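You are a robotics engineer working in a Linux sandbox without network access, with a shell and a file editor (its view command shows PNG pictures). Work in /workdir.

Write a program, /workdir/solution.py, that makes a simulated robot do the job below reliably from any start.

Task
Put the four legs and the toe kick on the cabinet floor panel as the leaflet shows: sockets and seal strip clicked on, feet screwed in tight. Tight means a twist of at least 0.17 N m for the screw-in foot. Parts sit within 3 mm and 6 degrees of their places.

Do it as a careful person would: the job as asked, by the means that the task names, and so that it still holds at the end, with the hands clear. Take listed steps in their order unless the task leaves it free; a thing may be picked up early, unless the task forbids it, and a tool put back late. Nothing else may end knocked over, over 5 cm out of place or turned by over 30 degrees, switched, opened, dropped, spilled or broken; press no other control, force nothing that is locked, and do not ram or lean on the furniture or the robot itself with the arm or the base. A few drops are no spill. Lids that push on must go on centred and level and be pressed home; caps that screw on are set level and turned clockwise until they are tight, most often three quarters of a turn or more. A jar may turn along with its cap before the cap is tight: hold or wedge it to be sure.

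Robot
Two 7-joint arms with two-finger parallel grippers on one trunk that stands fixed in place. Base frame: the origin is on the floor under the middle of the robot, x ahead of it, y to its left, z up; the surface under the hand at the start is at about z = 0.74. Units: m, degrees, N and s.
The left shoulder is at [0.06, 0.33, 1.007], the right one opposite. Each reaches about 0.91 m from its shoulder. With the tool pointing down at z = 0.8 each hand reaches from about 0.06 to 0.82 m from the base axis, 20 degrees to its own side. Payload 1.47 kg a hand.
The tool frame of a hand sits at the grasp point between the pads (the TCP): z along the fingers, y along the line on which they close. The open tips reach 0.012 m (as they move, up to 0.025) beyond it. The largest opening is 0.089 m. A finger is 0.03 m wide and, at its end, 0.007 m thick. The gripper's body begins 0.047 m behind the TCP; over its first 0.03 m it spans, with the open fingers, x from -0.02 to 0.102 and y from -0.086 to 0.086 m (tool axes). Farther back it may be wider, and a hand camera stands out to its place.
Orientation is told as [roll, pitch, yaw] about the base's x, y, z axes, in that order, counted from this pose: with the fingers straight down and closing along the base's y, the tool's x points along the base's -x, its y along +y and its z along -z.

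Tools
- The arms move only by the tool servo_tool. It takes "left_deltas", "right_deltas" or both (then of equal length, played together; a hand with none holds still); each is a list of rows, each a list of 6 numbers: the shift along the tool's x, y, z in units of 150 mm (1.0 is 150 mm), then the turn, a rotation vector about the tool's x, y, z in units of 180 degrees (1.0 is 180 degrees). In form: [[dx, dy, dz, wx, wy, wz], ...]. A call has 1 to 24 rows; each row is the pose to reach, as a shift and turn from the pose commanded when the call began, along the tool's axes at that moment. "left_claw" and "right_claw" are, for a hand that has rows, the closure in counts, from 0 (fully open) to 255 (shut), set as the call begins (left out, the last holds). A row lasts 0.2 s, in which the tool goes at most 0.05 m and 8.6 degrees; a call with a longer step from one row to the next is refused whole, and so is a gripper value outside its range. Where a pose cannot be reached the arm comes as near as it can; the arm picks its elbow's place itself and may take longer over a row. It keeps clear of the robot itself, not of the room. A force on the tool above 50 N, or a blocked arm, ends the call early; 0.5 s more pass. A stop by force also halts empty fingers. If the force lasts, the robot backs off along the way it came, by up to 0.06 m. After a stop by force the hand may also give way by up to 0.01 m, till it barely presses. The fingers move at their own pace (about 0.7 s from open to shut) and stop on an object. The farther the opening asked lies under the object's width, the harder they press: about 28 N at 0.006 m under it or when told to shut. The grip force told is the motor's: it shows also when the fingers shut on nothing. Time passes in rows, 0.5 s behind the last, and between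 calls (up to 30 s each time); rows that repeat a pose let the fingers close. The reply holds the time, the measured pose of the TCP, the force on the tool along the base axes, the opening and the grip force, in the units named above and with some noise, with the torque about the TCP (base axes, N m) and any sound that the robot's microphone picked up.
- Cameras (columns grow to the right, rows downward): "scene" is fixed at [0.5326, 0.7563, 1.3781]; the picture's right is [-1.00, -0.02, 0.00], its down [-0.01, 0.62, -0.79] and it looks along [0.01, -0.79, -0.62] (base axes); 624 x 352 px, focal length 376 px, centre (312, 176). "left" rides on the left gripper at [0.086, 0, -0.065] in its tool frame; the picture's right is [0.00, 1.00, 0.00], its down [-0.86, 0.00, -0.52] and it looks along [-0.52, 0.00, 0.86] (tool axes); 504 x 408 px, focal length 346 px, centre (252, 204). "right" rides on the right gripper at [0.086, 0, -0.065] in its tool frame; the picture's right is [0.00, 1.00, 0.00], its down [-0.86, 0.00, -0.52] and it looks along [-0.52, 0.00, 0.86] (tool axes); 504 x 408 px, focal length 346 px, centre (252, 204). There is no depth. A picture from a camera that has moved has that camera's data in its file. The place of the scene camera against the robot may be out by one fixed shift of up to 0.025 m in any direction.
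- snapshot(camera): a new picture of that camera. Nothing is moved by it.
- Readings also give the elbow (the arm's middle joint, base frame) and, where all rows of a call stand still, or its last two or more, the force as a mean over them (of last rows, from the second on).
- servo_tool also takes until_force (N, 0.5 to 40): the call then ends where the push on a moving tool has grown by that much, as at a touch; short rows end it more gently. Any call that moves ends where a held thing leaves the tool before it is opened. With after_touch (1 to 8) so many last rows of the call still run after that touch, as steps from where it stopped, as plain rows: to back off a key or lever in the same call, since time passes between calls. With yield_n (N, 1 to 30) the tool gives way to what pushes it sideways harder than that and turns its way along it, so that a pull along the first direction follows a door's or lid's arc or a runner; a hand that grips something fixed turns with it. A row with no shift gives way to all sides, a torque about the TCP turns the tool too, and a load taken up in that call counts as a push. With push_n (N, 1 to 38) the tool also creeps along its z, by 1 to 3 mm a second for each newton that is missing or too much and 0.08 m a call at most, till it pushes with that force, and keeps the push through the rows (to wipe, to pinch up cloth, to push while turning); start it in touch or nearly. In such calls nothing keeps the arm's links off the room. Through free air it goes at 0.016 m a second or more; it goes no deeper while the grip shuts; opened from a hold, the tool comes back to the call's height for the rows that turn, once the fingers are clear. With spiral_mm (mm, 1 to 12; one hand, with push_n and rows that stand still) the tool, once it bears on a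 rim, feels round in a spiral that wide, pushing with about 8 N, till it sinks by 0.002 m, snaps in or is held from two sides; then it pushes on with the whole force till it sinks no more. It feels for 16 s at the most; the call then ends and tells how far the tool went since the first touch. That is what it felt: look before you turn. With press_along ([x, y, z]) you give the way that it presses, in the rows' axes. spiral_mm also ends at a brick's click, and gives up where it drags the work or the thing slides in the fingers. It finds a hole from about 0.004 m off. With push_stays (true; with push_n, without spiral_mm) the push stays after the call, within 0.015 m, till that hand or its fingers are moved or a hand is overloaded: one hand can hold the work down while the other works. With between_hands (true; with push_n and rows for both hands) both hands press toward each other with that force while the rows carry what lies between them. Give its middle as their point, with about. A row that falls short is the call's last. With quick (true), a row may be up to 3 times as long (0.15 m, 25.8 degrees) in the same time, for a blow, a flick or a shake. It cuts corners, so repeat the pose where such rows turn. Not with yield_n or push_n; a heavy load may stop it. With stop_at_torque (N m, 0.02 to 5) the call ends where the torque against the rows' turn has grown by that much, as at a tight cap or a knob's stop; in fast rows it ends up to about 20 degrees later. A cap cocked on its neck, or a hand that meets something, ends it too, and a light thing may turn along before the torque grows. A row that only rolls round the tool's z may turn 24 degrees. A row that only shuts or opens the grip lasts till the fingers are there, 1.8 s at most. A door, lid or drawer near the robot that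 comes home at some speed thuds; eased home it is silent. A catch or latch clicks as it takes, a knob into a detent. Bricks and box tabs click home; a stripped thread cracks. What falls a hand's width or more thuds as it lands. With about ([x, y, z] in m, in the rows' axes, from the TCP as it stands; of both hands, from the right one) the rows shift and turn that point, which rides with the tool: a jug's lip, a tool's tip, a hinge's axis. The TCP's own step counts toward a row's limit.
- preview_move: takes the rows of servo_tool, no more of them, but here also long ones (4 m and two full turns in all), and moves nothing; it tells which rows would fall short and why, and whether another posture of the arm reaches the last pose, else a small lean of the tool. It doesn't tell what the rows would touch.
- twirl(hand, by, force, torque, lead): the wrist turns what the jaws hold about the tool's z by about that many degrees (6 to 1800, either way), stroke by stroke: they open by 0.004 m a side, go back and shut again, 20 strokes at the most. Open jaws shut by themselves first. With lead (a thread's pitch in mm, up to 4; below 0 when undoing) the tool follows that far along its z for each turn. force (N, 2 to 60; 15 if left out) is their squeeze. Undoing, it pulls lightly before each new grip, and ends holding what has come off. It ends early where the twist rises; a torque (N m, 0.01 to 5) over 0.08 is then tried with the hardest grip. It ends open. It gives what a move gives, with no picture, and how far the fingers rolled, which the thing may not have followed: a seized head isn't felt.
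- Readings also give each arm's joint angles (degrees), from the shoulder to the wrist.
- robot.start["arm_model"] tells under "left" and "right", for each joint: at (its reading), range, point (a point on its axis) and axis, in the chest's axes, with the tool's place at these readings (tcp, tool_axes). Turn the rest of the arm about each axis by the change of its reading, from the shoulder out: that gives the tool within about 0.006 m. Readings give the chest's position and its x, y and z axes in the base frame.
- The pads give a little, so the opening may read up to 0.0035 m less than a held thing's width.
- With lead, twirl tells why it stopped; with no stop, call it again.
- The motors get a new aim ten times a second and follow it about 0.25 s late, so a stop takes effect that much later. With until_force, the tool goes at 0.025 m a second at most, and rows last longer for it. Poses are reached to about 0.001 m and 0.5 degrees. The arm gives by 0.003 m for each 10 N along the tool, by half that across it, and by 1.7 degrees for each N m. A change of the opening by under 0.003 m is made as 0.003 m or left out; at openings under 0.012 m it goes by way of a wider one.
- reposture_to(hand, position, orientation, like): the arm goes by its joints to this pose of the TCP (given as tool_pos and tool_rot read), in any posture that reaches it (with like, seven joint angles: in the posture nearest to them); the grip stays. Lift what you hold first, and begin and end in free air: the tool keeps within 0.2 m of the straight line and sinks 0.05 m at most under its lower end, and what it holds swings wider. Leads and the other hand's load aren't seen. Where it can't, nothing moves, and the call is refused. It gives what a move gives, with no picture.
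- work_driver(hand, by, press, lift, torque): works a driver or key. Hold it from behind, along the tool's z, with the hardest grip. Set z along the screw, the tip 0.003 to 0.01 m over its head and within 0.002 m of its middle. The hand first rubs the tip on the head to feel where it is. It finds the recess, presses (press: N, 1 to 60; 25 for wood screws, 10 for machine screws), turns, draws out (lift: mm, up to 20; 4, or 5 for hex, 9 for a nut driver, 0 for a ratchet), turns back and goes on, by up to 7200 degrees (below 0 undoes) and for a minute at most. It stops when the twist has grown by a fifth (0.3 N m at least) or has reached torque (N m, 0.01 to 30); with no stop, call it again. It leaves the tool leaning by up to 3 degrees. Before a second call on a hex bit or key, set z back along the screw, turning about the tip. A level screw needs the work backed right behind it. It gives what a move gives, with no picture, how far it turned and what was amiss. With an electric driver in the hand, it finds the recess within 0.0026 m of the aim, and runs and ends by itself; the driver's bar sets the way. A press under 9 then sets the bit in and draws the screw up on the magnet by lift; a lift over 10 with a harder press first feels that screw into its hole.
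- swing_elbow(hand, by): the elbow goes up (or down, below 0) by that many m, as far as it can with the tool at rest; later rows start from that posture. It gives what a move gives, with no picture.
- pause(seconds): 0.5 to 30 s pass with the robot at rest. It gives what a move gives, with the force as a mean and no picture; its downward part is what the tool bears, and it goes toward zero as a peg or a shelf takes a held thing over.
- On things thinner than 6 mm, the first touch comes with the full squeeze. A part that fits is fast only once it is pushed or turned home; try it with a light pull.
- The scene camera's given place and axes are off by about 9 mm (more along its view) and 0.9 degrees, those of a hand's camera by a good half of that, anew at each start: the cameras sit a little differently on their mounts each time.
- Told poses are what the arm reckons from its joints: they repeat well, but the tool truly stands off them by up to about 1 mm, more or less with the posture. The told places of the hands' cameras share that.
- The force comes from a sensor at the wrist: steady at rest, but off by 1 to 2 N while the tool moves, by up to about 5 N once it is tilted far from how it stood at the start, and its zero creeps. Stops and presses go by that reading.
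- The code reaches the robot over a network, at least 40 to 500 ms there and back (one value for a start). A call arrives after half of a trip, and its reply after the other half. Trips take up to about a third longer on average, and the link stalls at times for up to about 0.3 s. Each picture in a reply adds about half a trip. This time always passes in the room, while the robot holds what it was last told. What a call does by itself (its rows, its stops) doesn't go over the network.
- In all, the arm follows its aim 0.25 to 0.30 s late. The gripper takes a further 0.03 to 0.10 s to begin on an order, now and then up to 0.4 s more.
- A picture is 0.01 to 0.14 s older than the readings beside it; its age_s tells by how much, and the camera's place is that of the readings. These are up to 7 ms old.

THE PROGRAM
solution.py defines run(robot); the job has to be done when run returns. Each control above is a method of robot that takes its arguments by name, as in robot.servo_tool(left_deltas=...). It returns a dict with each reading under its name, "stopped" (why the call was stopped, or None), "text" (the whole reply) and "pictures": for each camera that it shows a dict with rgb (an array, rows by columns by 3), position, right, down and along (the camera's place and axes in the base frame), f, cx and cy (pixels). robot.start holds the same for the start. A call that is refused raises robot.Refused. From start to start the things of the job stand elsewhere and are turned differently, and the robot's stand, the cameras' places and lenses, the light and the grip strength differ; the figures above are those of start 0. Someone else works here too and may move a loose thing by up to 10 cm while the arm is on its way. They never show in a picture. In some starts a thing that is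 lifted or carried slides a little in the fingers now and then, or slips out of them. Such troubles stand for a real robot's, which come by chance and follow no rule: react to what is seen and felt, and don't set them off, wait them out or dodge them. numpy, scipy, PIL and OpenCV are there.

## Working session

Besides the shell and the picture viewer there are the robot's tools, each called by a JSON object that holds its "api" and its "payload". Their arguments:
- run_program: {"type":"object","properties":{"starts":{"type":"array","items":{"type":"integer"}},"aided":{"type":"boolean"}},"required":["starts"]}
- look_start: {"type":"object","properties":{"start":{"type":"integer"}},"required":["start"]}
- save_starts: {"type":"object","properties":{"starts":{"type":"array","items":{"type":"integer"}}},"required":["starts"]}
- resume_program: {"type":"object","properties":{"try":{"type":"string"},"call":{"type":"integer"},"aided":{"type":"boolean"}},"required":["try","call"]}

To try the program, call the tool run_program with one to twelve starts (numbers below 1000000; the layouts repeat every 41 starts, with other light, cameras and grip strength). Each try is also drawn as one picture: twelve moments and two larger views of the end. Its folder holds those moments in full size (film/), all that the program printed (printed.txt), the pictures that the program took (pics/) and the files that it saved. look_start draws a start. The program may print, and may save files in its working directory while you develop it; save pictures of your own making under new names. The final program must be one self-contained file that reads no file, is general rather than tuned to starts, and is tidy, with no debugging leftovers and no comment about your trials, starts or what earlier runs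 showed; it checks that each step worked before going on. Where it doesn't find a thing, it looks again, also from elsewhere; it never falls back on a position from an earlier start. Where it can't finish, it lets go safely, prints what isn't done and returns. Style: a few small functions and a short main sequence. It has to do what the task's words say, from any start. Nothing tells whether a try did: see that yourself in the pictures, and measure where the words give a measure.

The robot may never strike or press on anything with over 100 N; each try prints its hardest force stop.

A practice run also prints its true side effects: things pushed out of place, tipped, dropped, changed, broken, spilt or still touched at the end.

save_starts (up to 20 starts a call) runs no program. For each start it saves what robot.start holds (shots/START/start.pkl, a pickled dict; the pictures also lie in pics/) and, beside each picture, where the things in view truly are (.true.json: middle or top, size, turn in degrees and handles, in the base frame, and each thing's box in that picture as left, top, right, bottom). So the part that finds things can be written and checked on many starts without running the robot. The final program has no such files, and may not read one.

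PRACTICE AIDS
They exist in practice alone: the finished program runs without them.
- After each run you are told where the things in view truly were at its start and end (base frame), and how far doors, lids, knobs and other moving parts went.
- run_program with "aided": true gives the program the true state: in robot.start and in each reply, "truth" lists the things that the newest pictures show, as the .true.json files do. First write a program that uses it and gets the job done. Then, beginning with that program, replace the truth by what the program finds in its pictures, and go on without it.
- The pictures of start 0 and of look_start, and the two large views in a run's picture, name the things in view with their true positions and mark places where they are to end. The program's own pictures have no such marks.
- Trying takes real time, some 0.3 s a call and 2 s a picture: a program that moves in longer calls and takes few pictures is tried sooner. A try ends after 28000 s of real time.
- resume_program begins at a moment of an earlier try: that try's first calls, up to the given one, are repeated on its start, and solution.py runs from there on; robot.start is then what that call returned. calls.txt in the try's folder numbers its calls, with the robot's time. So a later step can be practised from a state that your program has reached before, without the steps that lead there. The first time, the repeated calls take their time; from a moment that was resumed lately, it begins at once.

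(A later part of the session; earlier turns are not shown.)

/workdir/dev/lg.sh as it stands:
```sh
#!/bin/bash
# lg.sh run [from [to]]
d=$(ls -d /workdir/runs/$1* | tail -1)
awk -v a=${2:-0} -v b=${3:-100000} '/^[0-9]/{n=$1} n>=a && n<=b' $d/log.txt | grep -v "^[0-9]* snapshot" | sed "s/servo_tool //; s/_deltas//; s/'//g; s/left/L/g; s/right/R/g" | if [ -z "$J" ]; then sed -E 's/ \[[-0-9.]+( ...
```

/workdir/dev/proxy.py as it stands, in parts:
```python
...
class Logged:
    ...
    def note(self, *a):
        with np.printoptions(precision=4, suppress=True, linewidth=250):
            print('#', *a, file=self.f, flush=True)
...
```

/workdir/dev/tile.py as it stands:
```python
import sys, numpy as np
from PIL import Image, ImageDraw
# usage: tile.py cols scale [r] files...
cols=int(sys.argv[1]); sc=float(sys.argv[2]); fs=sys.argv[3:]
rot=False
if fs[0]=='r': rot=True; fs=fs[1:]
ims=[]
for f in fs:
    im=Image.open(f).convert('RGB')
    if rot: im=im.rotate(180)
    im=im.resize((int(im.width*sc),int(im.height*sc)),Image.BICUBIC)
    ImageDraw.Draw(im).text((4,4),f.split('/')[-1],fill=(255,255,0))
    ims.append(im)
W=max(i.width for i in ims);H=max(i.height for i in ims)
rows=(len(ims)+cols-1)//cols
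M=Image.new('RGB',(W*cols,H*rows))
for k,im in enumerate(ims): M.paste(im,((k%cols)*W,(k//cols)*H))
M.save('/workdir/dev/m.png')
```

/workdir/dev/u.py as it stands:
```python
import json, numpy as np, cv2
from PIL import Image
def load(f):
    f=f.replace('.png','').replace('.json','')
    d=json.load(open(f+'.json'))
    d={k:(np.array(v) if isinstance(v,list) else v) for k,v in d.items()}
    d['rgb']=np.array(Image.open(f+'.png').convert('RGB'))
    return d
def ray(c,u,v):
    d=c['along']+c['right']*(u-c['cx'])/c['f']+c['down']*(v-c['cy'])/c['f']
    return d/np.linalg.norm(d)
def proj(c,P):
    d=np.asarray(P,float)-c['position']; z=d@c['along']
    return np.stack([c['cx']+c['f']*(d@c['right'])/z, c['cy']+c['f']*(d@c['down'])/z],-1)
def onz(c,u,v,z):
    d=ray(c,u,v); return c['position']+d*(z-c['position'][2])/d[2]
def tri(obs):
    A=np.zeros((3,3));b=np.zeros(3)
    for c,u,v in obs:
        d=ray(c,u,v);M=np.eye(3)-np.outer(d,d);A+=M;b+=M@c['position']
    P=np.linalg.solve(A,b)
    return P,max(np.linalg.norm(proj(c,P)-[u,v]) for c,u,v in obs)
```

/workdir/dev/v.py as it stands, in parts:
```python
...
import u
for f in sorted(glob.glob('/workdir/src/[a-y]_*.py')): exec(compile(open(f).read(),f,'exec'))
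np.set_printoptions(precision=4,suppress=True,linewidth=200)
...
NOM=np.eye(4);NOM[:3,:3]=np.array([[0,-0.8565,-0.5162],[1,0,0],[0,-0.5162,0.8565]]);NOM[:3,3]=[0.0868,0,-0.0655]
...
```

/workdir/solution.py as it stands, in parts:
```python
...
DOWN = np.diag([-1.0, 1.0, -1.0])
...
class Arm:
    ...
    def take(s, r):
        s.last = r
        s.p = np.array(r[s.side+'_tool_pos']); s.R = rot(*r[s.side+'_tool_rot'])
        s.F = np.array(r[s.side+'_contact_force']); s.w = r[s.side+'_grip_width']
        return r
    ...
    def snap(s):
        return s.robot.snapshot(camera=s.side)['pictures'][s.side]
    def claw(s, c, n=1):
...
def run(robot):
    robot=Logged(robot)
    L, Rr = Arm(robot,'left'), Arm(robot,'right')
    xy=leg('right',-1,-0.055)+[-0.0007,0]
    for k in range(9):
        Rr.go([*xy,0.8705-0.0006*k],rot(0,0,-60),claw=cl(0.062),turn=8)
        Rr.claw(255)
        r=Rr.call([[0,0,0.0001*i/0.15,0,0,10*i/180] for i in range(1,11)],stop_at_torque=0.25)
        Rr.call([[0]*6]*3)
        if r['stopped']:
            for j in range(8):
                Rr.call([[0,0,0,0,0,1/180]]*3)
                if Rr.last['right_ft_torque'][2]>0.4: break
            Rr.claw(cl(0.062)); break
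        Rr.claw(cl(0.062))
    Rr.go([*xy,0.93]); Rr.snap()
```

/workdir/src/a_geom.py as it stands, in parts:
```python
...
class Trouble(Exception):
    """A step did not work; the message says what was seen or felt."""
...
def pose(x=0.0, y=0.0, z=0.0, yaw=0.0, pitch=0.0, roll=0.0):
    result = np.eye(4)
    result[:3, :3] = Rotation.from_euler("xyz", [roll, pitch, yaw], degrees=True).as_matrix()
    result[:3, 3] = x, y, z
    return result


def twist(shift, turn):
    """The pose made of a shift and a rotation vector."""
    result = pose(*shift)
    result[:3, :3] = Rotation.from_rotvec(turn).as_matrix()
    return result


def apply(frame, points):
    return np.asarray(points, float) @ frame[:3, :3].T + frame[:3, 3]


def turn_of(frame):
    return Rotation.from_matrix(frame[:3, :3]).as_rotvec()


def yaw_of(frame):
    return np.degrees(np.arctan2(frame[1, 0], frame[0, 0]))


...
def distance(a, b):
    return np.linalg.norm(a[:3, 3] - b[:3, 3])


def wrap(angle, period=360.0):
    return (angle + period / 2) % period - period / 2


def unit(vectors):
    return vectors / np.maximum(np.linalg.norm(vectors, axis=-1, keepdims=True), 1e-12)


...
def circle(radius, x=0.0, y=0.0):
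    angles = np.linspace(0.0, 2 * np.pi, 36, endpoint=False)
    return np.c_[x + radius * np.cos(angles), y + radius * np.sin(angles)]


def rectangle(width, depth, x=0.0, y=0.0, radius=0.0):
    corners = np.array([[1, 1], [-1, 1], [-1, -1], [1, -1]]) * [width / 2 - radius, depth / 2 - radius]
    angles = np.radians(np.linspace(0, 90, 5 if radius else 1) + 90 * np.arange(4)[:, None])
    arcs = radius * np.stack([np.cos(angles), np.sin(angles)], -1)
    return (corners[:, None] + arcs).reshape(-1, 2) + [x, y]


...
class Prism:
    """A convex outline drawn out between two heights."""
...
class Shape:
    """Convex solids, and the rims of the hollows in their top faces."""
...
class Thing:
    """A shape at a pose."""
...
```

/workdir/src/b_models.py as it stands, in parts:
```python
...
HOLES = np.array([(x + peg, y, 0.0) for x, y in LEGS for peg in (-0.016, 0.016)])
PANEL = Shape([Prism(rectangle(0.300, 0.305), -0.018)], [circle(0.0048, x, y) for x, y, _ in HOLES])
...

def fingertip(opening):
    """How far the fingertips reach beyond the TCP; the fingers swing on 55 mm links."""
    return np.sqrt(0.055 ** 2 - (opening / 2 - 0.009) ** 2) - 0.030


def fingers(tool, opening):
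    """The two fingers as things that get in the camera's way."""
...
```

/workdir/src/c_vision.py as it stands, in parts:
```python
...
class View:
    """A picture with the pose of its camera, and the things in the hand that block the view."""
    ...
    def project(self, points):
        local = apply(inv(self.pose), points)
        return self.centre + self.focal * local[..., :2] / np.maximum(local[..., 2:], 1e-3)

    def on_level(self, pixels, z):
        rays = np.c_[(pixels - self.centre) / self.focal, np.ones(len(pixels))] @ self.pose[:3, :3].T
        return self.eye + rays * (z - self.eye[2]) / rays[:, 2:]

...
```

View /workdir/dev/m.png

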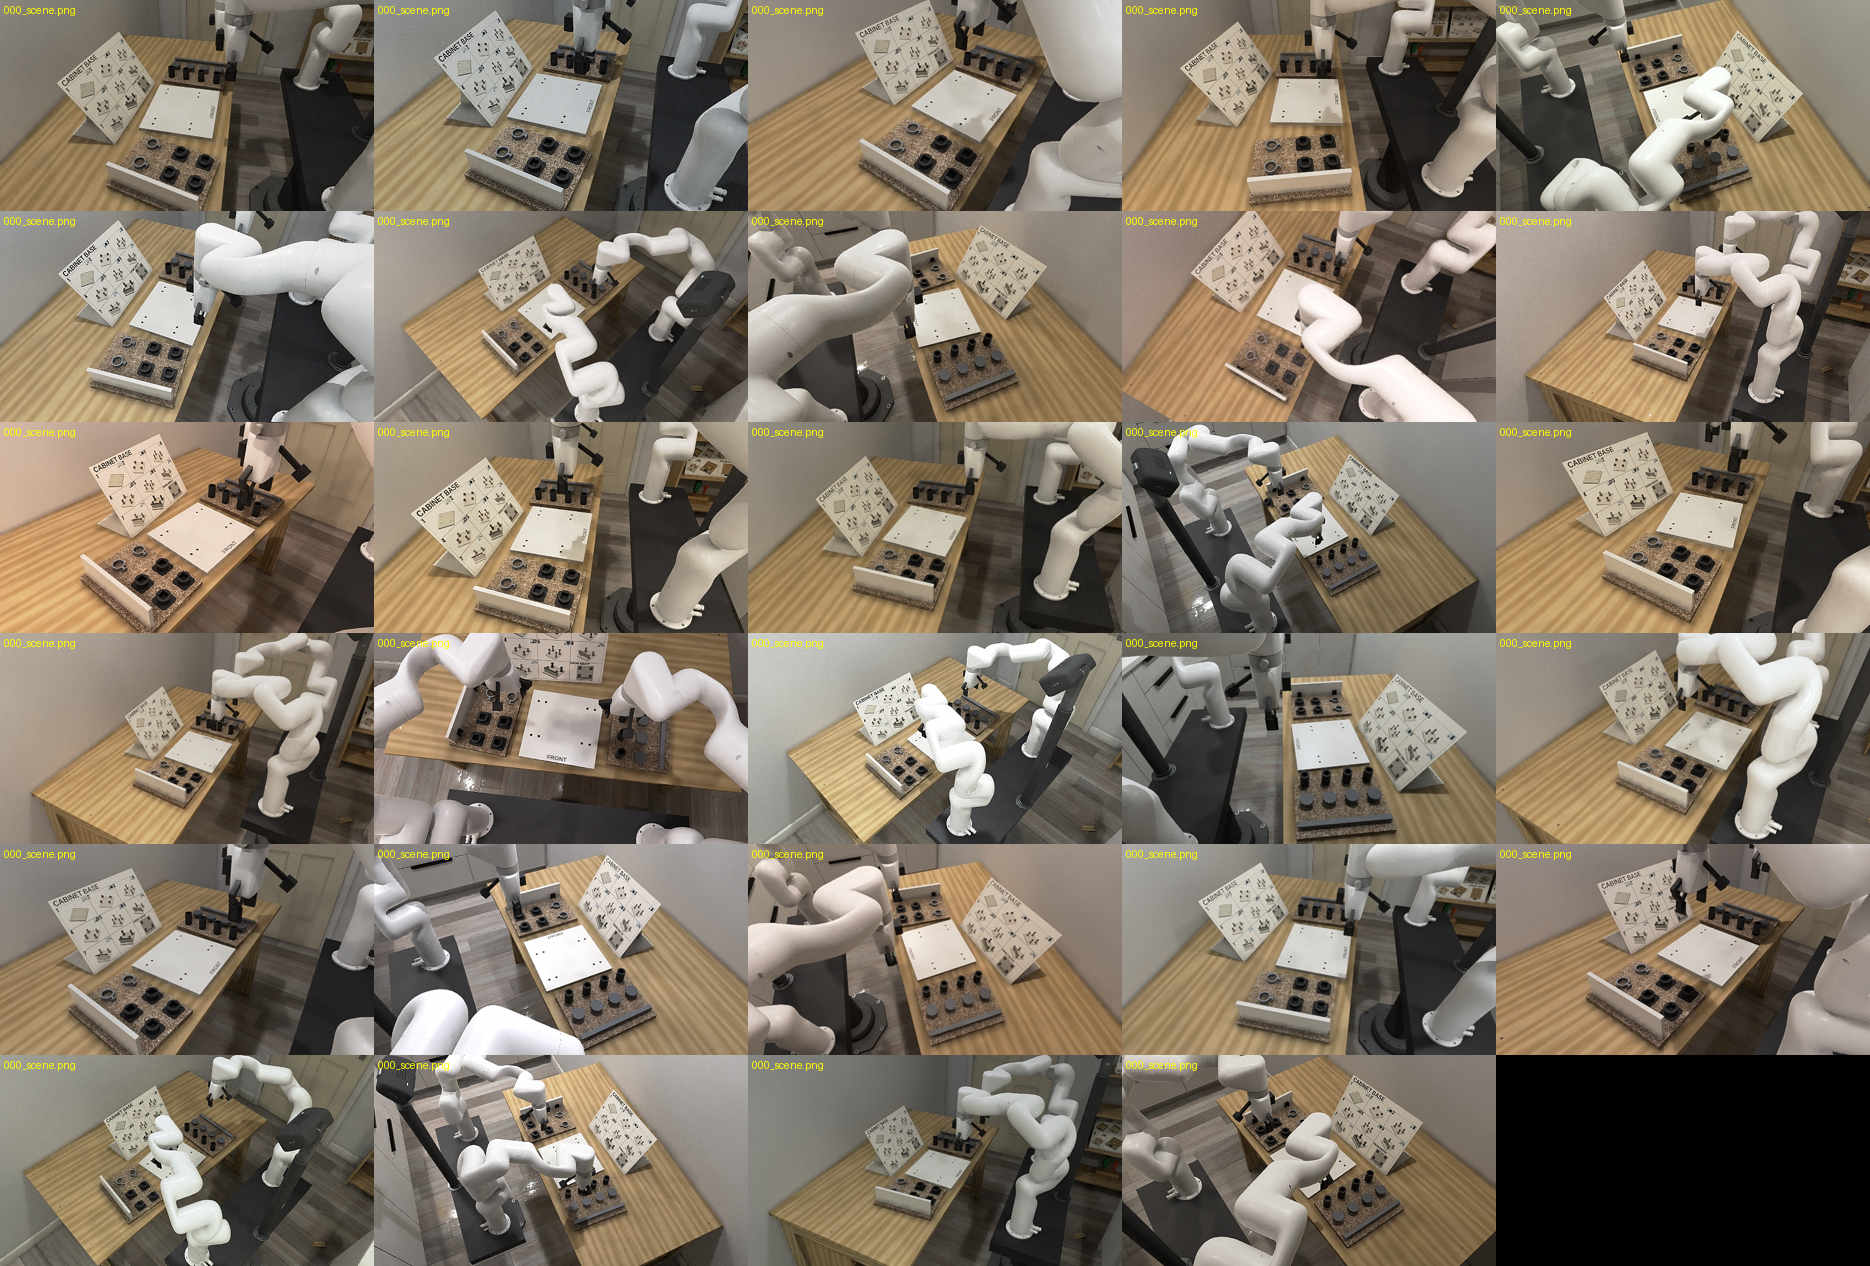

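```bash
cd /workdir; python3 - <<'E'
import re
s=open('src/b_models.py').read()
a=s.index('PANEL = '); b=s.index('def fingertip')
s=s[:a]+'''PANEL = Shape([Prism(rectangle(0.305, 0.300), -0.018)], [circle(0.0046, x, y) for x, y, _ in HOLES])

SOCKET = Shape([Prism(circle(0.022), -0.020), Prism(rectangle(0.056, 0.056, radius=0.009), -0.024, -0.020)]
               + [Prism(circle(0.0045, x), -0.035, -0.024, sharp=False) for x in (-0.016, 0.016)],
               [rectangle(0.0242, 0.0242)])
TUBE = Shape([Prism(circle(0.017), -0.055), Prism(rectangle(0.023, 0.023), -0.074, -0.055)], [circle(0.0115)])
CLIP = Shape([Prism(circle(0.022), -0.016), Prism(rectangle(0.006, 0.010, y=-0.026), -0.016),
              Prism(rectangle(0.018, 0.003, y=-0.0325), -0.016)], [circle(0.0175)])
FOOT = Shape([Prism(circle(0.0243), -0.012), Prism(circle(0.0098), -0.046, -0.012)])
KICK = Shape([Prism(rectangle(0.300, 0.012), -0.096)]
             + [Prism(rectangle(0.026, 0.010, x, 0.011), -0.080, -0.050) for x in (-0.105, 0.105)])
STRIP = Shape([Prism(rectangle(0.300, 0.018), -0.013)])


'''+s[b:]
open('src/b_models.py','w').write(s)
E
cat > src/d_arm.py <<'E'
# ---------------------------------------------------------------- the arms

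CAMERA = pose(0.087, 0.0, -0.065, yaw=90.0, roll=-31.0)
OPEN = 0.0888
STRETCH = 0.638


def hand_pose(position, yaw, lean=0.0):
    """The tool pointing down, or leaning so that its fingers point to the camera's side."""
    return pose(*position, yaw, lean) @ DOWN


def raised(frame, height):
    return pose(z=height) @ frame


class Arm:
    """One arm with its gripper and camera."""

    def __init__(self, robot, side):
        self.robot, self.side = robot, side
        self.shoulder = np.add(robot.start["chest position"], robot.start["arm_model"][side]["point"][0])
        self.mount = np.eye(4)
        self.held = None
        self.read(robot.start)

    def read(self, reply):
        self.tool = pose(*reply[self.side + "_tool_pos"], *reply[self.side + "_tool_rot"][::-1]) @ DOWN
        self.force = np.array(reply[self.side + "_contact_force"])
        self.torque = np.array(reply[self.side + "_ft_torque"])
        self.opening = reply[self.side + "_grip_width"]
        return reply

    def stretch(self, tool):
        """The distance from the shoulder to the wrist that this pose needs."""
        offset = tool[:3, 3] - 0.247 * tool[:3, 2] - self.shoulder
        along = offset @ tool[:3, 2]
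        return np.hypot(along, np.sqrt(max(offset @ offset - along ** 2, 0.0)) - 0.076)

    def within_reach(self, tool):
        while self.stretch(tool) > STRETCH:
            tool = pose(*0.002 * unit(self.shoulder - tool[:3, 3])[:2]) @ tool
        return tool

    def easy_yaw(self, position):
        """The yaw at which the last joint stands in the middle of its range."""
        x, y = position[:2] - self.shoulder[:2]
        return np.degrees(np.arctan2(y, x)) + 180.0

    def wind(self, tool):
        return wrap(yaw_of(tool @ DOWN) - self.easy_yaw(tool[:3, 3]))

    def line(self, start, end, step=0.045):
        """Poses from start to end; the wrist turns the way round that its range allows."""
        a, b = (np.r_[tool[:3, 3], self.easy_yaw(tool[:3, 3]) + self.wind(tool),
                      Rotation.from_matrix((tool @ DOWN)[:3, :3]).as_euler("xyz", degrees=True)[1::-1]]
                for tool in (start, end))
        count = int(max(distance(start, end) / step, np.linalg.norm((b - a)[3:]) / 7.5)) + 1
        return [pose(*(a + (b - a) * k / count)) @ DOWN for k in range(1, count + 1)]

    def play(self, poses, opening=None, **options):
        """Run through the poses, in as many calls as that takes; a stop ends it."""
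        if opening is not None:
            options[self.side + "_claw"] = int(np.clip(round((OPEN - opening) / 0.000349), 0, 255))
        for first in range(0, len(poses), 24):
            steps = [inv(self.tool) @ tool for tool in poses[first:first + 24]]
            options[self.side + "_deltas"] = [np.r_[s[:3, 3] / 0.15, turn_of(s) / np.pi].tolist() for s in steps]
            reply = self.read(self.robot.servo_tool(**options))
            if reply["stopped"]:
                break
        return reply

    def move(self, tool, step=0.045, **options):
        return self.play(self.line(self.tool, tool, step), **options)

    def travel(self, goal, height, opening=None):
        """Go to the goal through free air, crossing over at this height or above."""
        corners = [self.tool] + [raised(tool, max(0.0, height - tool[2, 3])) for tool in (self.tool, goal)] + [goal]
        path = [self.within_reach(tool) for start, end in zip(corners, corners[1:])
                for tool in self.line(start, end, 0.04)]
        reply = self.play(path, opening)
        if reply["stopped"]:
            raise Trouble(f"the {self.side} arm was stopped: {reply['stopped']}")

    def park(self):
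        place = self.shoulder + [0.24, 0.45 * self.shoulder[1], 0.03]
        return hand_pose(place, -np.sign(self.shoulder[1]) * 180.0)

    def straighten(self):
        """Go to the parking place with the elbow up and the wrist unwound."""
        frame = self.park() @ DOWN
        self.read(self.robot.reposture_to(hand=self.side, position=frame[:3, 3].tolist(),
                                          orientation=[0.0, 0.0, yaw_of(frame)],
                                          like=[0.0, -30.0, 0.0, 130.0, 0.0, 70.0, 0.0]))

    def load(self):
        """The held part where it is now."""
        return Thing(self.held.shape, self.tool @ self.held.pose)

    def snap(self):
        picture = self.robot.snapshot(camera=self.side)["pictures"][self.side]
        return View(picture, self.mount, fingers(self.tool, self.opening))

    def aim(self, target, reach, wind, lean):
        """The pose from which the camera looks at the target."""
        tool = hand_pose(target, self.easy_yaw(target) + wind, lean)
        return tool @ CAMERA @ pose(z=-reach) @ pose(*apply(inv(CAMERA), [0, 0, 0])) @ inv(twist([0, 0, 0], turn_of(CAMERA)))
E
python3 - <<'E'
import sys; sys.path.insert(0,'/workdir/dev')
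from v import *
print(CAMERA, NOM)
E
J=1 W=250 dev/lg.sh 006 | head -40; cat runs/006_start0/solution.py | tail -40
```

```text
[[ 0.     -0.8572 -0.515   0.087 ]
 [ 1.      0.      0.      0.    ]
 [ 0.     -0.515   0.8572 -0.065 ]
 [ 0.      0.      0.      1.    ]] [[ 0.     -0.8565 -0.5162  0.0868]
 [ 1.      0.      0.      0.    ]
 [ 0.     -0.5162  0.8565 -0.0655]
 [ 0.      0.      0.      1.    ]]
1 {L: 12} t=3.2 | [0.3189,0.4202,1.0501] [-0.2,0.2,90.2] [0.6,-0.2,0.2] [0.03,0.08,0.0] 0.0888 0.1 [7.2,-43.7,-18.2,137.7,-12.3,84.4,-94.9]
2 {R: 12} t=6.5 | [0.32,-0.4197,1.0503] [0.1,-0.1,-90.1] [0.2,0.5,0.2] [-0.06,0.02,0.03] 0.0888 0.0 [41.5,-57.0,-36.6,135.6,-30.2,94.6,-73.1]
3 {L: 12} t=10.5 | [0.5494,0.0193,0.9673] [0.4,0.4,9.8] [0.3,-0.1,-0.2] [0.02,0.04,0.0] 0.0888 0.1 [34.5,21.8,-2.6,88.2,1.0,70.5,-138.4]
5 {L: 7} t=13.2 | [0.5501,0.0209,0.9704] [-0.2,0.1,55.2] [-0.1,-0.3,-0.2] [0.03,-0.03,0.0] 0.0888 0.0 [38.3,21.2,-7.4,88.9,3.0,69.9,-94.5]
7 {L: 7} t=16.7 | [0.5501,0.0192,0.9697] [-0.2,0.1,99.8] [0.1,-0.2,0.4] [0.03,0.02,-0.01] 0.0888 0.1 [44.7,21.9,-15.2,88.7,5.9,70.0,-51.6]
9 {L: 7} t=19.3 | [0.5502,0.0201,0.9703] [0.2,-0.1,144.9] [0.2,0.0,0.1] [0.0,0.03,0.0] 0.0888 0.1 [48.5,22.5,-20.1,88.3,8.2,70.7,-8.0]
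11 {L: 7} t=22.0 | [0.5497,0.0196,0.97] [-0.2,0.3,-169.9] [-0.1,-0.2,0.2] [0.03,-0.02,0.0] 0.0888 0.0 [55.0,23.4,-27.9,88.6,11.0,70.6,35.5]
13 {L: 11} t=25.5 | [0.5815,0.0049,0.991] [-0.1,25.0,120.0] [-0.1,-0.7,-1.7] [0.01,-0.07,0.02] 0.0888 0.0 [42.1,13.0,-14.7,104.7,23.7,43.3,-46.2]
15 {L: 7} t=28.2 | [0.6291,-0.0368,0.9562] [12.9,11.6,94.2] [0.3,-0.4,-0.6] [0.03,0.05,-0.03] 0.0888 0.1 [27.8,63.0,-5.9,22.5,21.8,100.0,-59.5] >> L hand out of reach, approached as far as the arm can: row 6 (row 6: the arm is stretched; short by 0.0
17 {L: 5} t=30.7 | [0.5391,-0.0452,0.9538] [-15.3,10.2,90.2] [0.4,-1.1,-0.7] [0.12,0.03,0.02] 0.0888 0.1 [59.0,16.1,-22.3,106.4,6.6,40.6,-54.3]
19 {L: 6} t=33.2 | [0.539,-0.0961,0.935] [0.4,-10.1,59.7] [0.4,0.3,0.8] [-0.07,0.07,0.02] 0.0888 0.1 [54.8,40.1,-15.6,66.5,0.1,77.0,-77.8]
21 {L: 8} t=35.9 | [0.5911,-0.0205,0.9805] [1.9,18.6,28.2] [0.4,-0.3,-0.2] [0.04,0.06,-0.02] 0.0888 0.1 [27.9,58.7,-1.9,25.1,16.4,108.1,-121.9] >> L hand out of reach, approached as far as the arm can: row 6 (row 6: the arm is stretched; short by 0.0
23 {L: 4} t=38.3 | [0.5482,-0.0236,0.9071] [-0.1,0.0,19.6] [0.3,0.2,0.1] [-0.03,0.04,0.01] 0.0888 0.0 [43.5,28.8,-9.6,88.3,5.3,63.3,-127.7]
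25 {L: 4} t=40.4 | [0.5309,0.0961,0.8184] [-0.3,-0.1,40.1] [0.2,-0.1,-0.2] [0.01,0.03,0.01] 0.0888 0.0 [41.6,22.4,-16.1,114.9,8.8,43.5,-119.7]
26 {L: 1} t=41.6 | [0.5314,0.096,0.8172] [0.5,-0.1,40.0] [0.2,0.0,0.3] [0.0,0.02,0.01] 0.0888 0.0 [41.7,23.0,-16.2,114.0,8.5,44.5,-119.3]
27 {L: 1} t=42.7 | [0.5308,0.0964,0.8184] [0.1,0.2,40.0] [0.3,0.1,0.1] [-0.02,0.03,0.01] 0.0888 0.1 [41.4,22.7,-16.0,114.3,8.9,44.3,-119.8]
28 {L: 1} t=43.7 | [0.5306,0.0962,0.8183] [-0.2,-0.2,40.0] [0.0,-0.5,0.0] [0.07,0.0,0.01] 0.0888 0.1 [41.6,22.5,-16.1,114.8,8.7,43.6,-119.6]
30 {L: 5} t=46.1 | [0.5321,-0.1145,0.8183] [0.2,-0.3,40.1] [0.6,0.3,0.0] [-0.03,0.07,0.01] 0.0888 0.0 [50.8,44.5,-10.5,77.9,8.3,58.4,-101.0]
31 {L: 1} t=47.1 | [0.5303,-0.114,0.8176] [-0.4,0.2,40.0] [0.3,-0.1,0.2] [0.01,0.04,0.01] 0.0888 0.0 [50.6,43.8,-10.2,79.3,8.6,57.3,-101.5]
32 {L: 1} t=48.2 | [0.5317,-0.1139,0.8177] [0.3,0.3,40.0] [0.1,-0.1,0.0] [0.01,0.01,0.01] 0.0888 0.0 [50.3,44.6,-10.1,77.8,8.6,58.7,-101.5]
33 {L: 1} t=49.2 | [0.5304,-0.1138,0.8186] [0.0,-0.1,40.0] [0.3,0.1,0.1] [-0.02,0.04,0.0] 0.0888 0.0 [50.7,44.0,-10.3,78.7,8.3,58.0,-101.2]
35 {L: 6} t=51.8 | [0.6943,0.0963,0.8175] [0.0,-0.1,40.0] [0.6,-0.1,-0.2] [0.02,0.07,0.01] 0.0888 0.1 [27.4,51.3,-11.7,66.3,10.1,63.3,-124.6]
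36 {L: 1} t=52.9 | [0.6935,0.0957,0.8186] [0.0,-0.1,40.0] [0.4,-0.2,0.1] [0.02,0.06,0.01] 0.0888 0.0 [27.5,51.0,-11.7,66.7,10.1,63.2,-124.6]
37 {L: 1} t=53.9 | [0.6943,0.0961,0.8174] [0.1,-0.1,40.0] [0.1,-0.5,0.0] [0.07,0.02,0.01] 0.0888 0.1 [27.4,51.3,-11.7,66.3,10.1,63.3,-124.6]
38 {L: 1} t=54.9 | [0.6943,0.0956,0.8185] [-0.4,0.2,40.0] [0.0,-0.1,-0.3] [0.01,-0.01,0.0] 0.0888 0.1 [27.1,51.0,-11.4,66.6,10.4,63.0,-124.8]
40 {L: 1, L_claw: 60} t=56.6 | [0.6944,0.0956,0.8185] [-0.4,0.2,40.0] [-0.2,-0.1,-0.4] [0.02,-0.02,0.0] 0.0681 0.0 [27.2,51.1,-11.4,66.6,10.4,63.1,-124.8]
42 {L: 1, L_claw: 120} t=58.3 | [0.6944,0.0956,0.8185] [-0.4,0.2,40.0] [0.0,0.2,-0.2] [-0.03,-0.01,0.0] 0.0466 0.1 [27.2,51.1,-11.4,66.6,10.4,63.1,-124.8]
44 {L: 1, L_claw: 180} t=60.1 | [0.6944,0.0956,0.8185] [-0.4,0.2,40.0] [0.2,0.0,-0.4] [-0.01,0.02,0.0] 0.0259 0.1 [27.2,51.1,-11.4,66.6,10.4,63.1,-124.8]
46 {L: 1, L_claw: 255} t=61.9 | [0.6944,0.0956,0.8185] [-0.4,0.2,40.0] [0.0,-0.1,-0.2] [0.01,-0.01,0.0] 0.0 22.3 [27.2,51.1,-11.4,66.6,10.4,63.1,-124.8]
48 {L: 1, L_claw: 0} t=64.0 | [0.6944,0.0956,0.8185] [-0.4,0.2,40.0] [-0.1,-0.3,-0.4] [0.04,-0.01,0.0] 0.0888 0.0 [27.2,51.1,-11.4,66.6,10.4,63.1,-124.8]
50 {L: 13} t=68.9 | [0.3213,0.4198,1.0516] [0.2,0.0,89.9] [-0.1,-0.1,0.1] [0.02,-0.01,0.0] 0.0888 0.0 [16.0,-45.0,-23.6,136.6,-16.5,86.2,-90.1]
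51 {R: 12} t=72.9 | [0.5493,-0.0204,0.9698] [0.1,0.0,-9.9] [-0.2,0.3,0.0] [-0.03,-0.02,0.01] 0.0888 0.0 [72.3,30.1,-52.2,88.1,24.5,73.8,-153.0]
53 {R: 7} t=75.7 | [0.5501,-0.02,0.9701] [0.1,0.0,-55.0] [-0.3,0.2,0.3] [-0.03,-0.02,0.02] 0.0888 0.0 [77.3,34.7,-60.9,87.3,30.9,76.2,-111.7]
55 {R: 7} t=79.2 | [0.5503,-0.0195,0.9704] [-0.2,-0.1,-99.9] [-0.2,-0.1,0.4] [0.01,-0.02,0.0] 0.0888 0.1 [80.7,40.1,-68.8,86.0,37.6,79.8,-70.4]
57 {R: 7} t=82.0 | [0.5498,-0.0197,0.9694] [-0.1,0.0,-145.3] [-0.1,0.1,0.4] [-0.02,0.0,0.01] 0.0888 0.1 [83.2,44.8,-75.1,86.0,43.5,82.5,-28.1]
59 {R: 7} t=84.6 | [0.5495,-0.0204,0.9701] [0.0,0.0,170.2] [-0.2,0.1,0.3] [-0.01,-0.04,0.01] 0.0888 0.0 [84.8,50.5,-81.8,85.5,49.9,86.6,13.2]
61 {R: 11} t=88.2 | [0.5818,-0.0223,0.9916] [-0.1,25.0,-120.1] [0.2,0.0,-0.1] [0.01,0.03,0.01] 0.0888 0.0 [88.9,31.5,-75.9,103.3,56.5,59.1,-66.3]
63 {R: 6} t=90.7 | [0.5392,0.0269,0.9524] [15.1,10.0,-90.1] [0.1,0.2,0.5] [-0.04,0.04,0.0] 0.0888 0.0 [99.9,36.6,-75.5,106.1,46.4,52.0,-81.0]
65 {R: 5} t=92.9 | [0.6273,0.0265,0.9527] [-11.8,9.8,-89.8] [-0.5,-0.6,-0.3] [0.09,-0.08,-0.03] 0.0888 0.1 [36.8,63.9,-45.5,26.5,53.3,104.6,-70.7] >> R hand out of reach, approached as far as the arm can: row 4 (row 4: the arm is stretched; short by 
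67 {R: 6} t=95.4 | [0.5385,0.0785,0.9349] [0.1,-9.9,-60.0] [-0.5,0.5,0.6] [-0.06,-0.06,0.0] 0.0888 0.1 [80.4,51.6,-62.7,71.3,34.7,80.6,-96.4]
            print('#', *a, file=self.f, flush=True)
    def __getattr__(self, name):
        fn = getattr(self._r, name)
        def call(**kw):
            try:
                r = fn(**kw)
            except Exception as e:
                self.note('REFUSED', name, e); raise
            self.n += 1
            args = {k: (len(v) if k.endswith('deltas') else (np.round(v, 4).tolist() if isinstance(v, (list, float)) else v)) for k, v in kw.items()}
            s = f"{self.n} {name} {args}"
            sides = [h for h in ('left', 'right') if h + '_deltas' in kw or kw.get('hand') == h] or (['left', 'right'] if name == 'pause' else [])
            if 't' in r:
                s += f" t={r['t']}"
                for h in sides:
                    s += ' | ' + ' '.join(str(r.get(h + '_' + k)).replace(' ', '') for k in self.KEYS)
            extra = [l for l in r['text'].split('\n') if not l.startswith(('t:', 'left_', 'right_', 'chest', 'taken')) and 'joints allow' not in l]
            if r.get('stopped'): s += f" STOP<{r['stopped']}>"
            if extra: s += ' >> ' + ' / '.join(extra)
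            print(s, file=self.f, flush=True)
            return r
        return call
def run(robot):
    robot=Logged(robot)
    L, Rr = Arm(robot,'left'), Arm(robot,'right')
    L.go([0.32,0.42,1.05],rot(0,0,90))
    Rr.go([0.32,-0.42,1.05],rot(0,0,-90))
    data=[]
    for A,sg in ((L,1),(Rr,-1)):
        C=np.array([0.589,-0.009,0.758])
        for yaw in (10,55,100,145,190):
            A.go([0.55,0.02*sg,0.97],rot(0,0,sg*yaw),hold=1); data.append((A.side,A.p,A.R,A.snap()))
        for r,p,y,d in ((0,25,120,0.33),(15,10,90,0.3),(-15,10,90,0.3),(0,-10,60,0.3),(0,25,20,0.33),(0,0,20,0.25)):
            A.look(C,d,rot(r,p,sg*y)); data.append((A.side,A.p,A.R,A.snap()))
        for dx,dy in ((-0.058,0.105),(-0.058,-0.105),(0.105,0.105*sg)):
            A.fine(C+[dx,dy,0.06],rot(0,0,sg*40),3); data.append((A.side,A.p,A.R,A.snap()))
        for c in (60,120,180,255,0):
            A.claw(c); A.snap()
        A.go([0.32,0.42*sg,1.05],rot(0,0,90*sg))
    pickle.dump(data,open('cal.pkl','wb'))
```

```bash
cd /workdir; python3 - <<'E'
s=open('src/d_arm.py').read()
a=s.index('        tool = hand_pose(target, self.easy_yaw(target) + wind, lean)')
s=s[:a]+'''        return hand_pose(target, self.easy_yaw(target) + wind, lean) @ pose(*-apply(CAMERA, [0, 0, reach]))

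    def look(self, target, reach, wind=0.0, lean=30.0):
        self.travel(self.aim(target, reach, wind, lean), 0.93)
        return self.snap()
'''
s=s.replace("return hand_pose(place, -np.sign(self.shoulder[1]) * 180.0)","return hand_pose(place, 180.0)")
open('src/d_arm.py','w').write(s)
E
cat > src/e_panel.py <<'E'
# ---------------------------------------------------------------- the panel and the cameras' mounts

def dark_spots(view):
    """The middles of small round dark spots on a bright ground."""
    grey = view.rgb.mean(2)
    ground = cv2.morphologyEx(grey, cv2.MORPH_CLOSE, cv2.getStructuringElement(cv2.MORPH_ELLIPSE, (31, 31)))
    shade = grey / np.maximum(ground, 1.0)
    _, labels, boxes, _ = cv2.connectedComponentsWithStats((shade < 0.6).astype(np.uint8))
    spots = []
    for label, (x, y, width, height, area) in enumerate(boxes):
        inside = min(x, y, grey.shape[1] - x - width, grey.shape[0] - y - height) > 4
        if inside and 0.55 * width * height < area and 10 < area < 600:
            window = np.s_[y - 4:y + height + 4, x - 4:x + width + 4]
            spot = ndimage.binary_dilation(labels[window] == label, iterations=2)
            around = ndimage.binary_dilation(spot, iterations=2) & ~spot
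            if shade[window][around].min() > 0.68 and grey[window][around].mean() > 60:
                weight = spot * np.clip(0.75 - grey[window] / np.median(grey[window][around]), 0.0, 0.35)
                spots.append(np.add(ndimage.center_of_mass(weight)[::-1], [x - 4, y - 4]))
    return np.reshape(spots, (-1, 2))


def match_holes(view, spots, panel, limit):
    """Which holes of the panel have a spot near them, and those spots."""
    gaps = np.linalg.norm(apply(panel, HOLES)[:, None] - view.on_level(spots, panel[2, 3]), axis=2)
    holes = np.flatnonzero(gaps.min(1, initial=np.inf) < limit)
    return holes, spots[[gaps[hole].argmin() for hole in holes]]


def find_panel(view):
    """The panel's rough pose from its pattern of holes; its outline tells the front from the back."""
    spots = dark_spots(view)
    points = view.on_level(spots, TABLE + 0.018)
    best, best_merit = None, 0.0
    for a, b in itertools.permutations(points, 2):
        if abs(np.linalg.norm(b - a) - 0.210) > 0.008:
            continue
        for hole in HOLES[[0, 1, 4, 5]]:
            guess = pose(*a, np.degrees(np.arctan2(*(b - a)[1::-1]))) @ pose(*-hole)
            count = len(match_holes(view, spots, guess, 0.008)[0])
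            if count >= 6 and (best is None or distance(best, guess) > 0.02):
                guess, support = fit([Thing(PANEL, guess)], [view], (0.005, 0.005, 0.005, 0, 0, 2))
                if support > best_merit:
                    best, best_merit = guess, support
    return best


def calibrate(arm, panel):
    """Find how the camera sits on the hand from the holes seen from several sides; returns the panel's pose."""
    middle = apply(panel, HOLES.mean(0))
    sights = []
    for reach, wind, lean in ((0.32, 130, 0), (0.34, 70, 20), (0.24, 20, 45), (0.36, -10, 35),
                              (0.34, -70, 20), (0.30, -130, 0)):
        view = arm.look(middle, reach, wind * np.sign(arm.shoulder[1]), lean)
        sights.append((view, *match_holes(view, dark_spots(view), panel, 0.014)))

    def errors(values):
        misses = []
        for view, holes, spots in sights:
            view.pose = view.told @ twist(values[:3], values[3:6])
            misses.append(view.project(apply(pose(*values[6:]), HOLES[holes])) - spots)
        return np.r_[np.concatenate(misses).ravel(), values[:3] / 0.03, values[3:6] / 0.05]

    result = least_squares(errors, np.r_[np.zeros(6), panel[:3, 3], yaw_of(panel)], x_scale="jac", loss="soft_l1")
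    LOG.note("calibrate", arm.side, [len(s[1]) for s in sights], result.x, np.sqrt(np.mean(result.fun ** 2)))  # dev
    if len(result.fun) < 50 or np.percentile(np.abs(result.fun), 90) > 0.8:
        raise Trouble("the holes of the panel do not agree between the pictures")
    arm.mount = twist(result.x[:3], result.x[3:6])
    return pose(*result.x[6:])


E
sed -i 's/^LEGS = /TABLE = 0.740\nLEGS = /' src/b_models.py
cat > dev/build.sh <<'E'
#!/bin/bash
# build.sh [main file]: development build with logging; build.sh final: the tidy program
cd /workdir
if [ "$1" = final ]; then cat src/[a-z]_*.py | grep -v '  # dev$' > solution.py
else cat src/[a-y]_*.py dev/proxy.py ${1:-src/z_main.py} > solution.py; fi
python3 -m py_compile solution.py && wc -l solution.py
E
chmod +x dev/build.sh
cat > dev/survey_main.py <<'E'
import pickle
def run(robot):
    robot = Logged(robot)
    arms = [Arm(robot, s) for s in ("left", "right")]
    for arm in arms: arm.straighten()
    data = {}
    panel = None
    for arm in arms:
        sg = np.sign(arm.shoulder[1])
        if panel is None:
            for x in (0.54, 0.44, 0.62):
                v = arm.look(np.array([x, 0.02, TABLE]), 0.46, 20, 30)
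                panel = find_panel(v)
                LOG.note('panel', None if panel is None else (panel[:3, 3], yaw_of(panel)))
                if panel is not None: break
        panel = calibrate(arm, panel)
        data[arm.side] = dict(mount=arm.mount, panel=panel, views=[])
        c = panel[:3, 3] + [-0.015, 0.31 * sg, 0]
        for d, reach, wind, lean in (((0, 0, 0), 0.40, -70, 25), ((0.02, 0, 0), 0.40, 0, 12), ((0, 0, 0), 0.40, 70, 12)):
            v = arm.look(c + d, reach, wind * sg, lean)
            data[arm.side]['views'].append((LOG.n, arm.tool, arm.opening))
        arm.travel(arm.park(), 0.95)
    pickle.dump(data, open('survey.pkl', 'wb'))
E
dev/build.sh dev/survey_main.py; sed -i 's/^for f in sorted(glob/class LOG:\n    note=staticmethod(print)\nfor f in sorted(glob/' dev/v.py
```

```text
546 solution.py
```

{"api": "run_program", "payload": {"starts": [14]}}

```text
start 14: the program ran to its end; ended at 86 s after 42 calls; force stops 0; side effects: none; picture: runs/010_start14/film.png
truly, at the start (base frame, m): cabinet floor panel middle [0.548, 0.048, 0.749], turned -89.0 degrees; leg tube middle [0.458, -0.177, 0.782], turned -90.0 degrees; leg tube middle [0.536, -0.177, 0.782], turned -90.0 degrees; leg tube middle [0.614, -0.177, 0.782], turned -90.0 degrees; leg tube middle [0.692, -0.177, 0.782], turned -90.0 degrees; toe kick clip middle [0.663, 0.363, 0.768], turned -89.0 degrees; toe kick clip middle [0.665, 0.273, 0.768], turned -89.0 degrees; toe kick middle [0.572, 0.438, 0.796], turned -179.0 degrees; leg socket middle [0.393, 0.374, 0.757], turned -90.0 degrees; screw-in foot middle [0.458, -0.257, 0.768], turned -90.0 degrees; leg socket middle [0.465, 0.268, 0.766], turned -89.0 degrees; screw-in foot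 middle [0.536, -0.257, 0.768], turned -90.0 degrees; leg socket middle [0.554, 0.36, 0.766], turned -89.0 degrees; screw-in foot middle [0.614, -0.257, 0.768], turned -90.0 degrees; leg socket middle [0.557, 0.27, 0.766], turned -89.0 degrees; screw-in foot middle [0.692, -0.257, 0.768], turned -90.0 degrees
truly, at the end (base frame, m): cabinet floor panel middle [0.548, 0.048, 0.749], turned -89.0 degrees; leg tube middle [0.458, -0.177, 0.782], turned -90.0 degrees; leg tube middle [0.536, -0.177, 0.782], turned -90.0 degrees; leg tube middle [0.614, -0.177, 0.782], turned -90.0 degrees; leg tube middle [0.692, -0.177, 0.782], turned -90.0 degrees; toe kick clip middle [0.663, 0.363, 0.768], turned -89.0 degrees; toe kick clip middle [0.665, 0.273, 0.768], turned -89.0 degrees; toe kick middle [0.572, 0.438, 0.796], turned -179.0 degrees; leg socket middle [0.393, 0.374, 0.757], turned -90.0 degrees; leg socket middle [0.465, 0.268, 0.766], turned -89.0 degrees; screw-in foot middle [0.536, -0.257, 0.768], turned -90.0 degrees; leg socket middle [0.554, 0.36, 0.766], turned -89.0 degrees; screw-in foot middle [0.614, -0.257, 0.768], turned -90.0 degrees; leg socket middle [0.557, 0.27, 0.766], turned -89.0 degrees; screw-in foot middle [0.692, -0.257, 0.768], turned -90.0 degrees; seal strip middle [0.575, -0.34, 0.774], turned 0.0 degrees
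```

```bash
cd /workdir; J=1 W=260 dev/lg.sh 010; python3 dev/tile.py 5 0.75 $(ls runs/010_start14/pics/*.png | grep -v 000_)
```

```text
1 reposture_to hand=L,position=[0.3, 0.478, 1.037],orientation=[0.0, 0.0, 180.0],like=[0.0, -30.0, 0.0, 130.0, 0.0, 70.0, 0.0] t=3.6 | [0.2995,0.4781,1.0372] [0.3,0.1,-179.8] [-0.1,-0.2,-0.4] [0.03,-0.03,-0.01] 0.0887 [-5.7,-42.1,-18.8,138.9,-12.3,81.8,-17.9]
2 reposture_to hand=R,position=[0.3, -0.479, 1.037],orientation=[0.0, 0.0, 180.0],like=[0.0, -30.0, 0.0, 130.0, 0.0, 70.0, 0.0] t=7.2 | [0.3,-0.4791,1.0368] [0.1,0.0,-179.9] [0.1,-0.3,0.4] [0.06,0.01,-0.01] 0.0887 [-5.9,-41.9,-18.6,138.9,-12.6,81.6,-18.2]
3 L=15 t=11.1 | [0.5051,0.0264,1.097] [-0.2,29.7,167.1] [-0.2,0.2,-0.2] [-0.04,-0.04,-0.02] 0.0887 [7.2,-9.7,29.0,115.4,-9.9,46.3,29.3]
# panel (array([0.5553, 0.05  , 0.7686]), np.float64(-88.53134236017159))
5 L=18 t=16.3 | [0.5627,0.127,0.9784] [0.2,0.0,-78.5] [-0.3,0.0,0.3] [-0.01,-0.06,0.01] 0.0887 [2.3,14.3,22.2,98.4,-5.8,68.3,127.5]
7 L=11 t=19.8 | [0.5819,0.0538,1.0121] [-0.2,20.1,-138.5] [-0.4,0.0,0.1] [0.0,-0.05,-0.02] 0.0887 [12.6,20.2,27.6,88.4,-30.6,72.5,89.0]
9 L=10 t=23.5 | [0.5048,0.0606,0.8926] [0.6,45.0,172.2] [-0.2,-0.1,-0.6] [0.01,-0.09,0.01] 0.0887 [5.7,3.5,25.0,136.0,-97.6,16.5,113.4]
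11 L=7 t=26.3 | [0.5316,0.0869,1.0259] [0.0,35.1,141.8] [-0.2,0.1,0.1] [-0.01,-0.04,0.0] 0.0887 [39.1,-10.8,-12.6,132.8,11.7,23.8,-21.5]
13 L=11 t=29.8 | [0.5766,0.0453,1.011] [0.2,19.7,81.4] [-0.2,-0.2,-0.1] [0.02,-0.03,0.01] 0.0887 [39.6,19.5,-21.7,88.5,28.0,71.8,-87.9]
15 L=11 t=33.4 | [0.5155,0.0254,0.9607] [0.0,-0.1,21.8] [-0.2,0.1,-0.3] [-0.01,-0.02,0.0] 0.0887 [45.5,15.5,-13.2,98.9,3.7,66.0,-127.0]
# calibrate L [0, 8, 5, 8, 8, 0] [  0.002    0.0014   0.0093  -0.0128   0.0051  -0.0015   0.5473   0.0471   0.7592 -88.4241] 0.11658250385797866
17 L=15 t=37.9 | [0.5279,0.3664,1.061] [-0.1,25.3,113.5] [-0.5,0.0,-0.2] [0.0,-0.08,0.02] 0.0887 [19.4,-7.7,-33.1,112.7,22.0,70.6,-87.0]
19 L=12 t=41.7 | [0.611,0.36,1.0551] [-0.2,11.9,-177.0] [-0.8,0.1,-0.2] [-0.02,-0.13,-0.01] 0.0887 [22.1,5.1,-26.4,100.4,2.5,63.1,-1.8]
21 L=12 t=45.4 | [0.5493,0.4139,1.0559] [0.1,12.0,-106.9] [-0.4,-0.2,-0.3] [0.04,-0.06,-0.01] 0.0887 [21.8,-0.9,-26.3,104.9,-12.2,71.7,72.0]
23 L=12 t=49.2 | [0.2994,0.4762,1.0382] [0.0,0.0,-179.8] [-0.1,-0.5,0.2] [0.07,-0.02,-0.01] 0.0887 [22.8,-52.8,-35.4,137.5,-27.5,89.6,-0.1]
24 R=16 t=53.2 | [0.5663,-0.0297,0.9693] [-0.1,0.0,86.5] [0.0,-0.4,0.3] [0.07,0.0,0.01] 0.0887 [10.9,25.0,25.1,86.0,-11.0,71.4,131.0]
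26 R=11 t=56.9 | [0.5738,0.0449,1.0027] [0.2,19.9,146.6] [-0.3,-0.5,0.6] [0.09,-0.02,0.03] 0.0887 [23.3,31.2,28.3,74.6,-34.9,76.8,89.1]
28 R=11 t=60.5 | [0.4993,0.0265,0.884] [-0.3,45.5,-163.6] [-0.3,-0.7,0.3] [0.07,0.0,0.06] 0.0887 [16.2,12.6,23.3,127.1,-98.7,19.4,111.9]
30 R=8 t=63.5 | [0.5301,0.0051,1.0155] [-0.1,34.7,-133.6] [0.0,-0.5,0.2] [0.05,0.01,0.02] 0.0887 [4.2,-0.9,30.3,123.8,18.2,24.0,-26.3]
32 R=11 t=67.1 | [0.5691,0.0532,1.0017] [-0.3,20.1,-73.8] [-0.4,-0.4,0.4] [0.04,-0.06,-0.03] 0.0887 [6.3,32.4,34.4,76.0,1.5,69.8,-71.4]
34 R=11 t=70.6 | [0.5032,0.063,0.9515] [0.2,-0.2,-13.2] [-0.3,0.0,0.8] [0.01,-0.04,-0.01] 0.0887 [10.7,29.6,40.1,86.9,-19.8,70.4,-113.1]
# calibrate R [8, 8, 6, 8, 8, 8] [  0.0016  -0.0022  -0.004   -0.0081  -0.0009   0.0045   0.5477   0.0479   0.7578 -88.849 ] 0.11696353822486599
36 R=15 t=74.9 | [0.5309,-0.272,1.0607] [-0.2,24.8,-101.8] [-0.4,-0.6,0.0] [0.08,-0.04,-0.02] 0.0887 [-25.2,-5.3,19.9,110.6,27.7,73.6,-91.3]
38 R=12 t=78.7 | [0.6117,-0.2534,1.0542] [0.4,12.3,-172.0] [-0.1,-0.2,0.4] [0.04,0.0,0.0] 0.0887 [-19.7,6.1,29.3,99.8,-4.0,62.7,2.7]
40 R=12 t=82.4 | [0.5606,-0.3137,1.0538] [-0.1,11.6,118.1] [-0.1,-0.1,0.4] [0.03,0.0,0.0] 0.0887 [-18.5,0.2,25.1,104.0,-11.4,71.7,71.7]
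42 R=11 t=85.9 | [0.2995,-0.4791,1.0375] [-0.2,0.1,-179.9] [-0.4,-0.3,0.8] [0.05,-0.05,-0.01] 0.0887 [-21.0,-39.7,-8.0,139.2,-5.0,80.3,-26.5]
```

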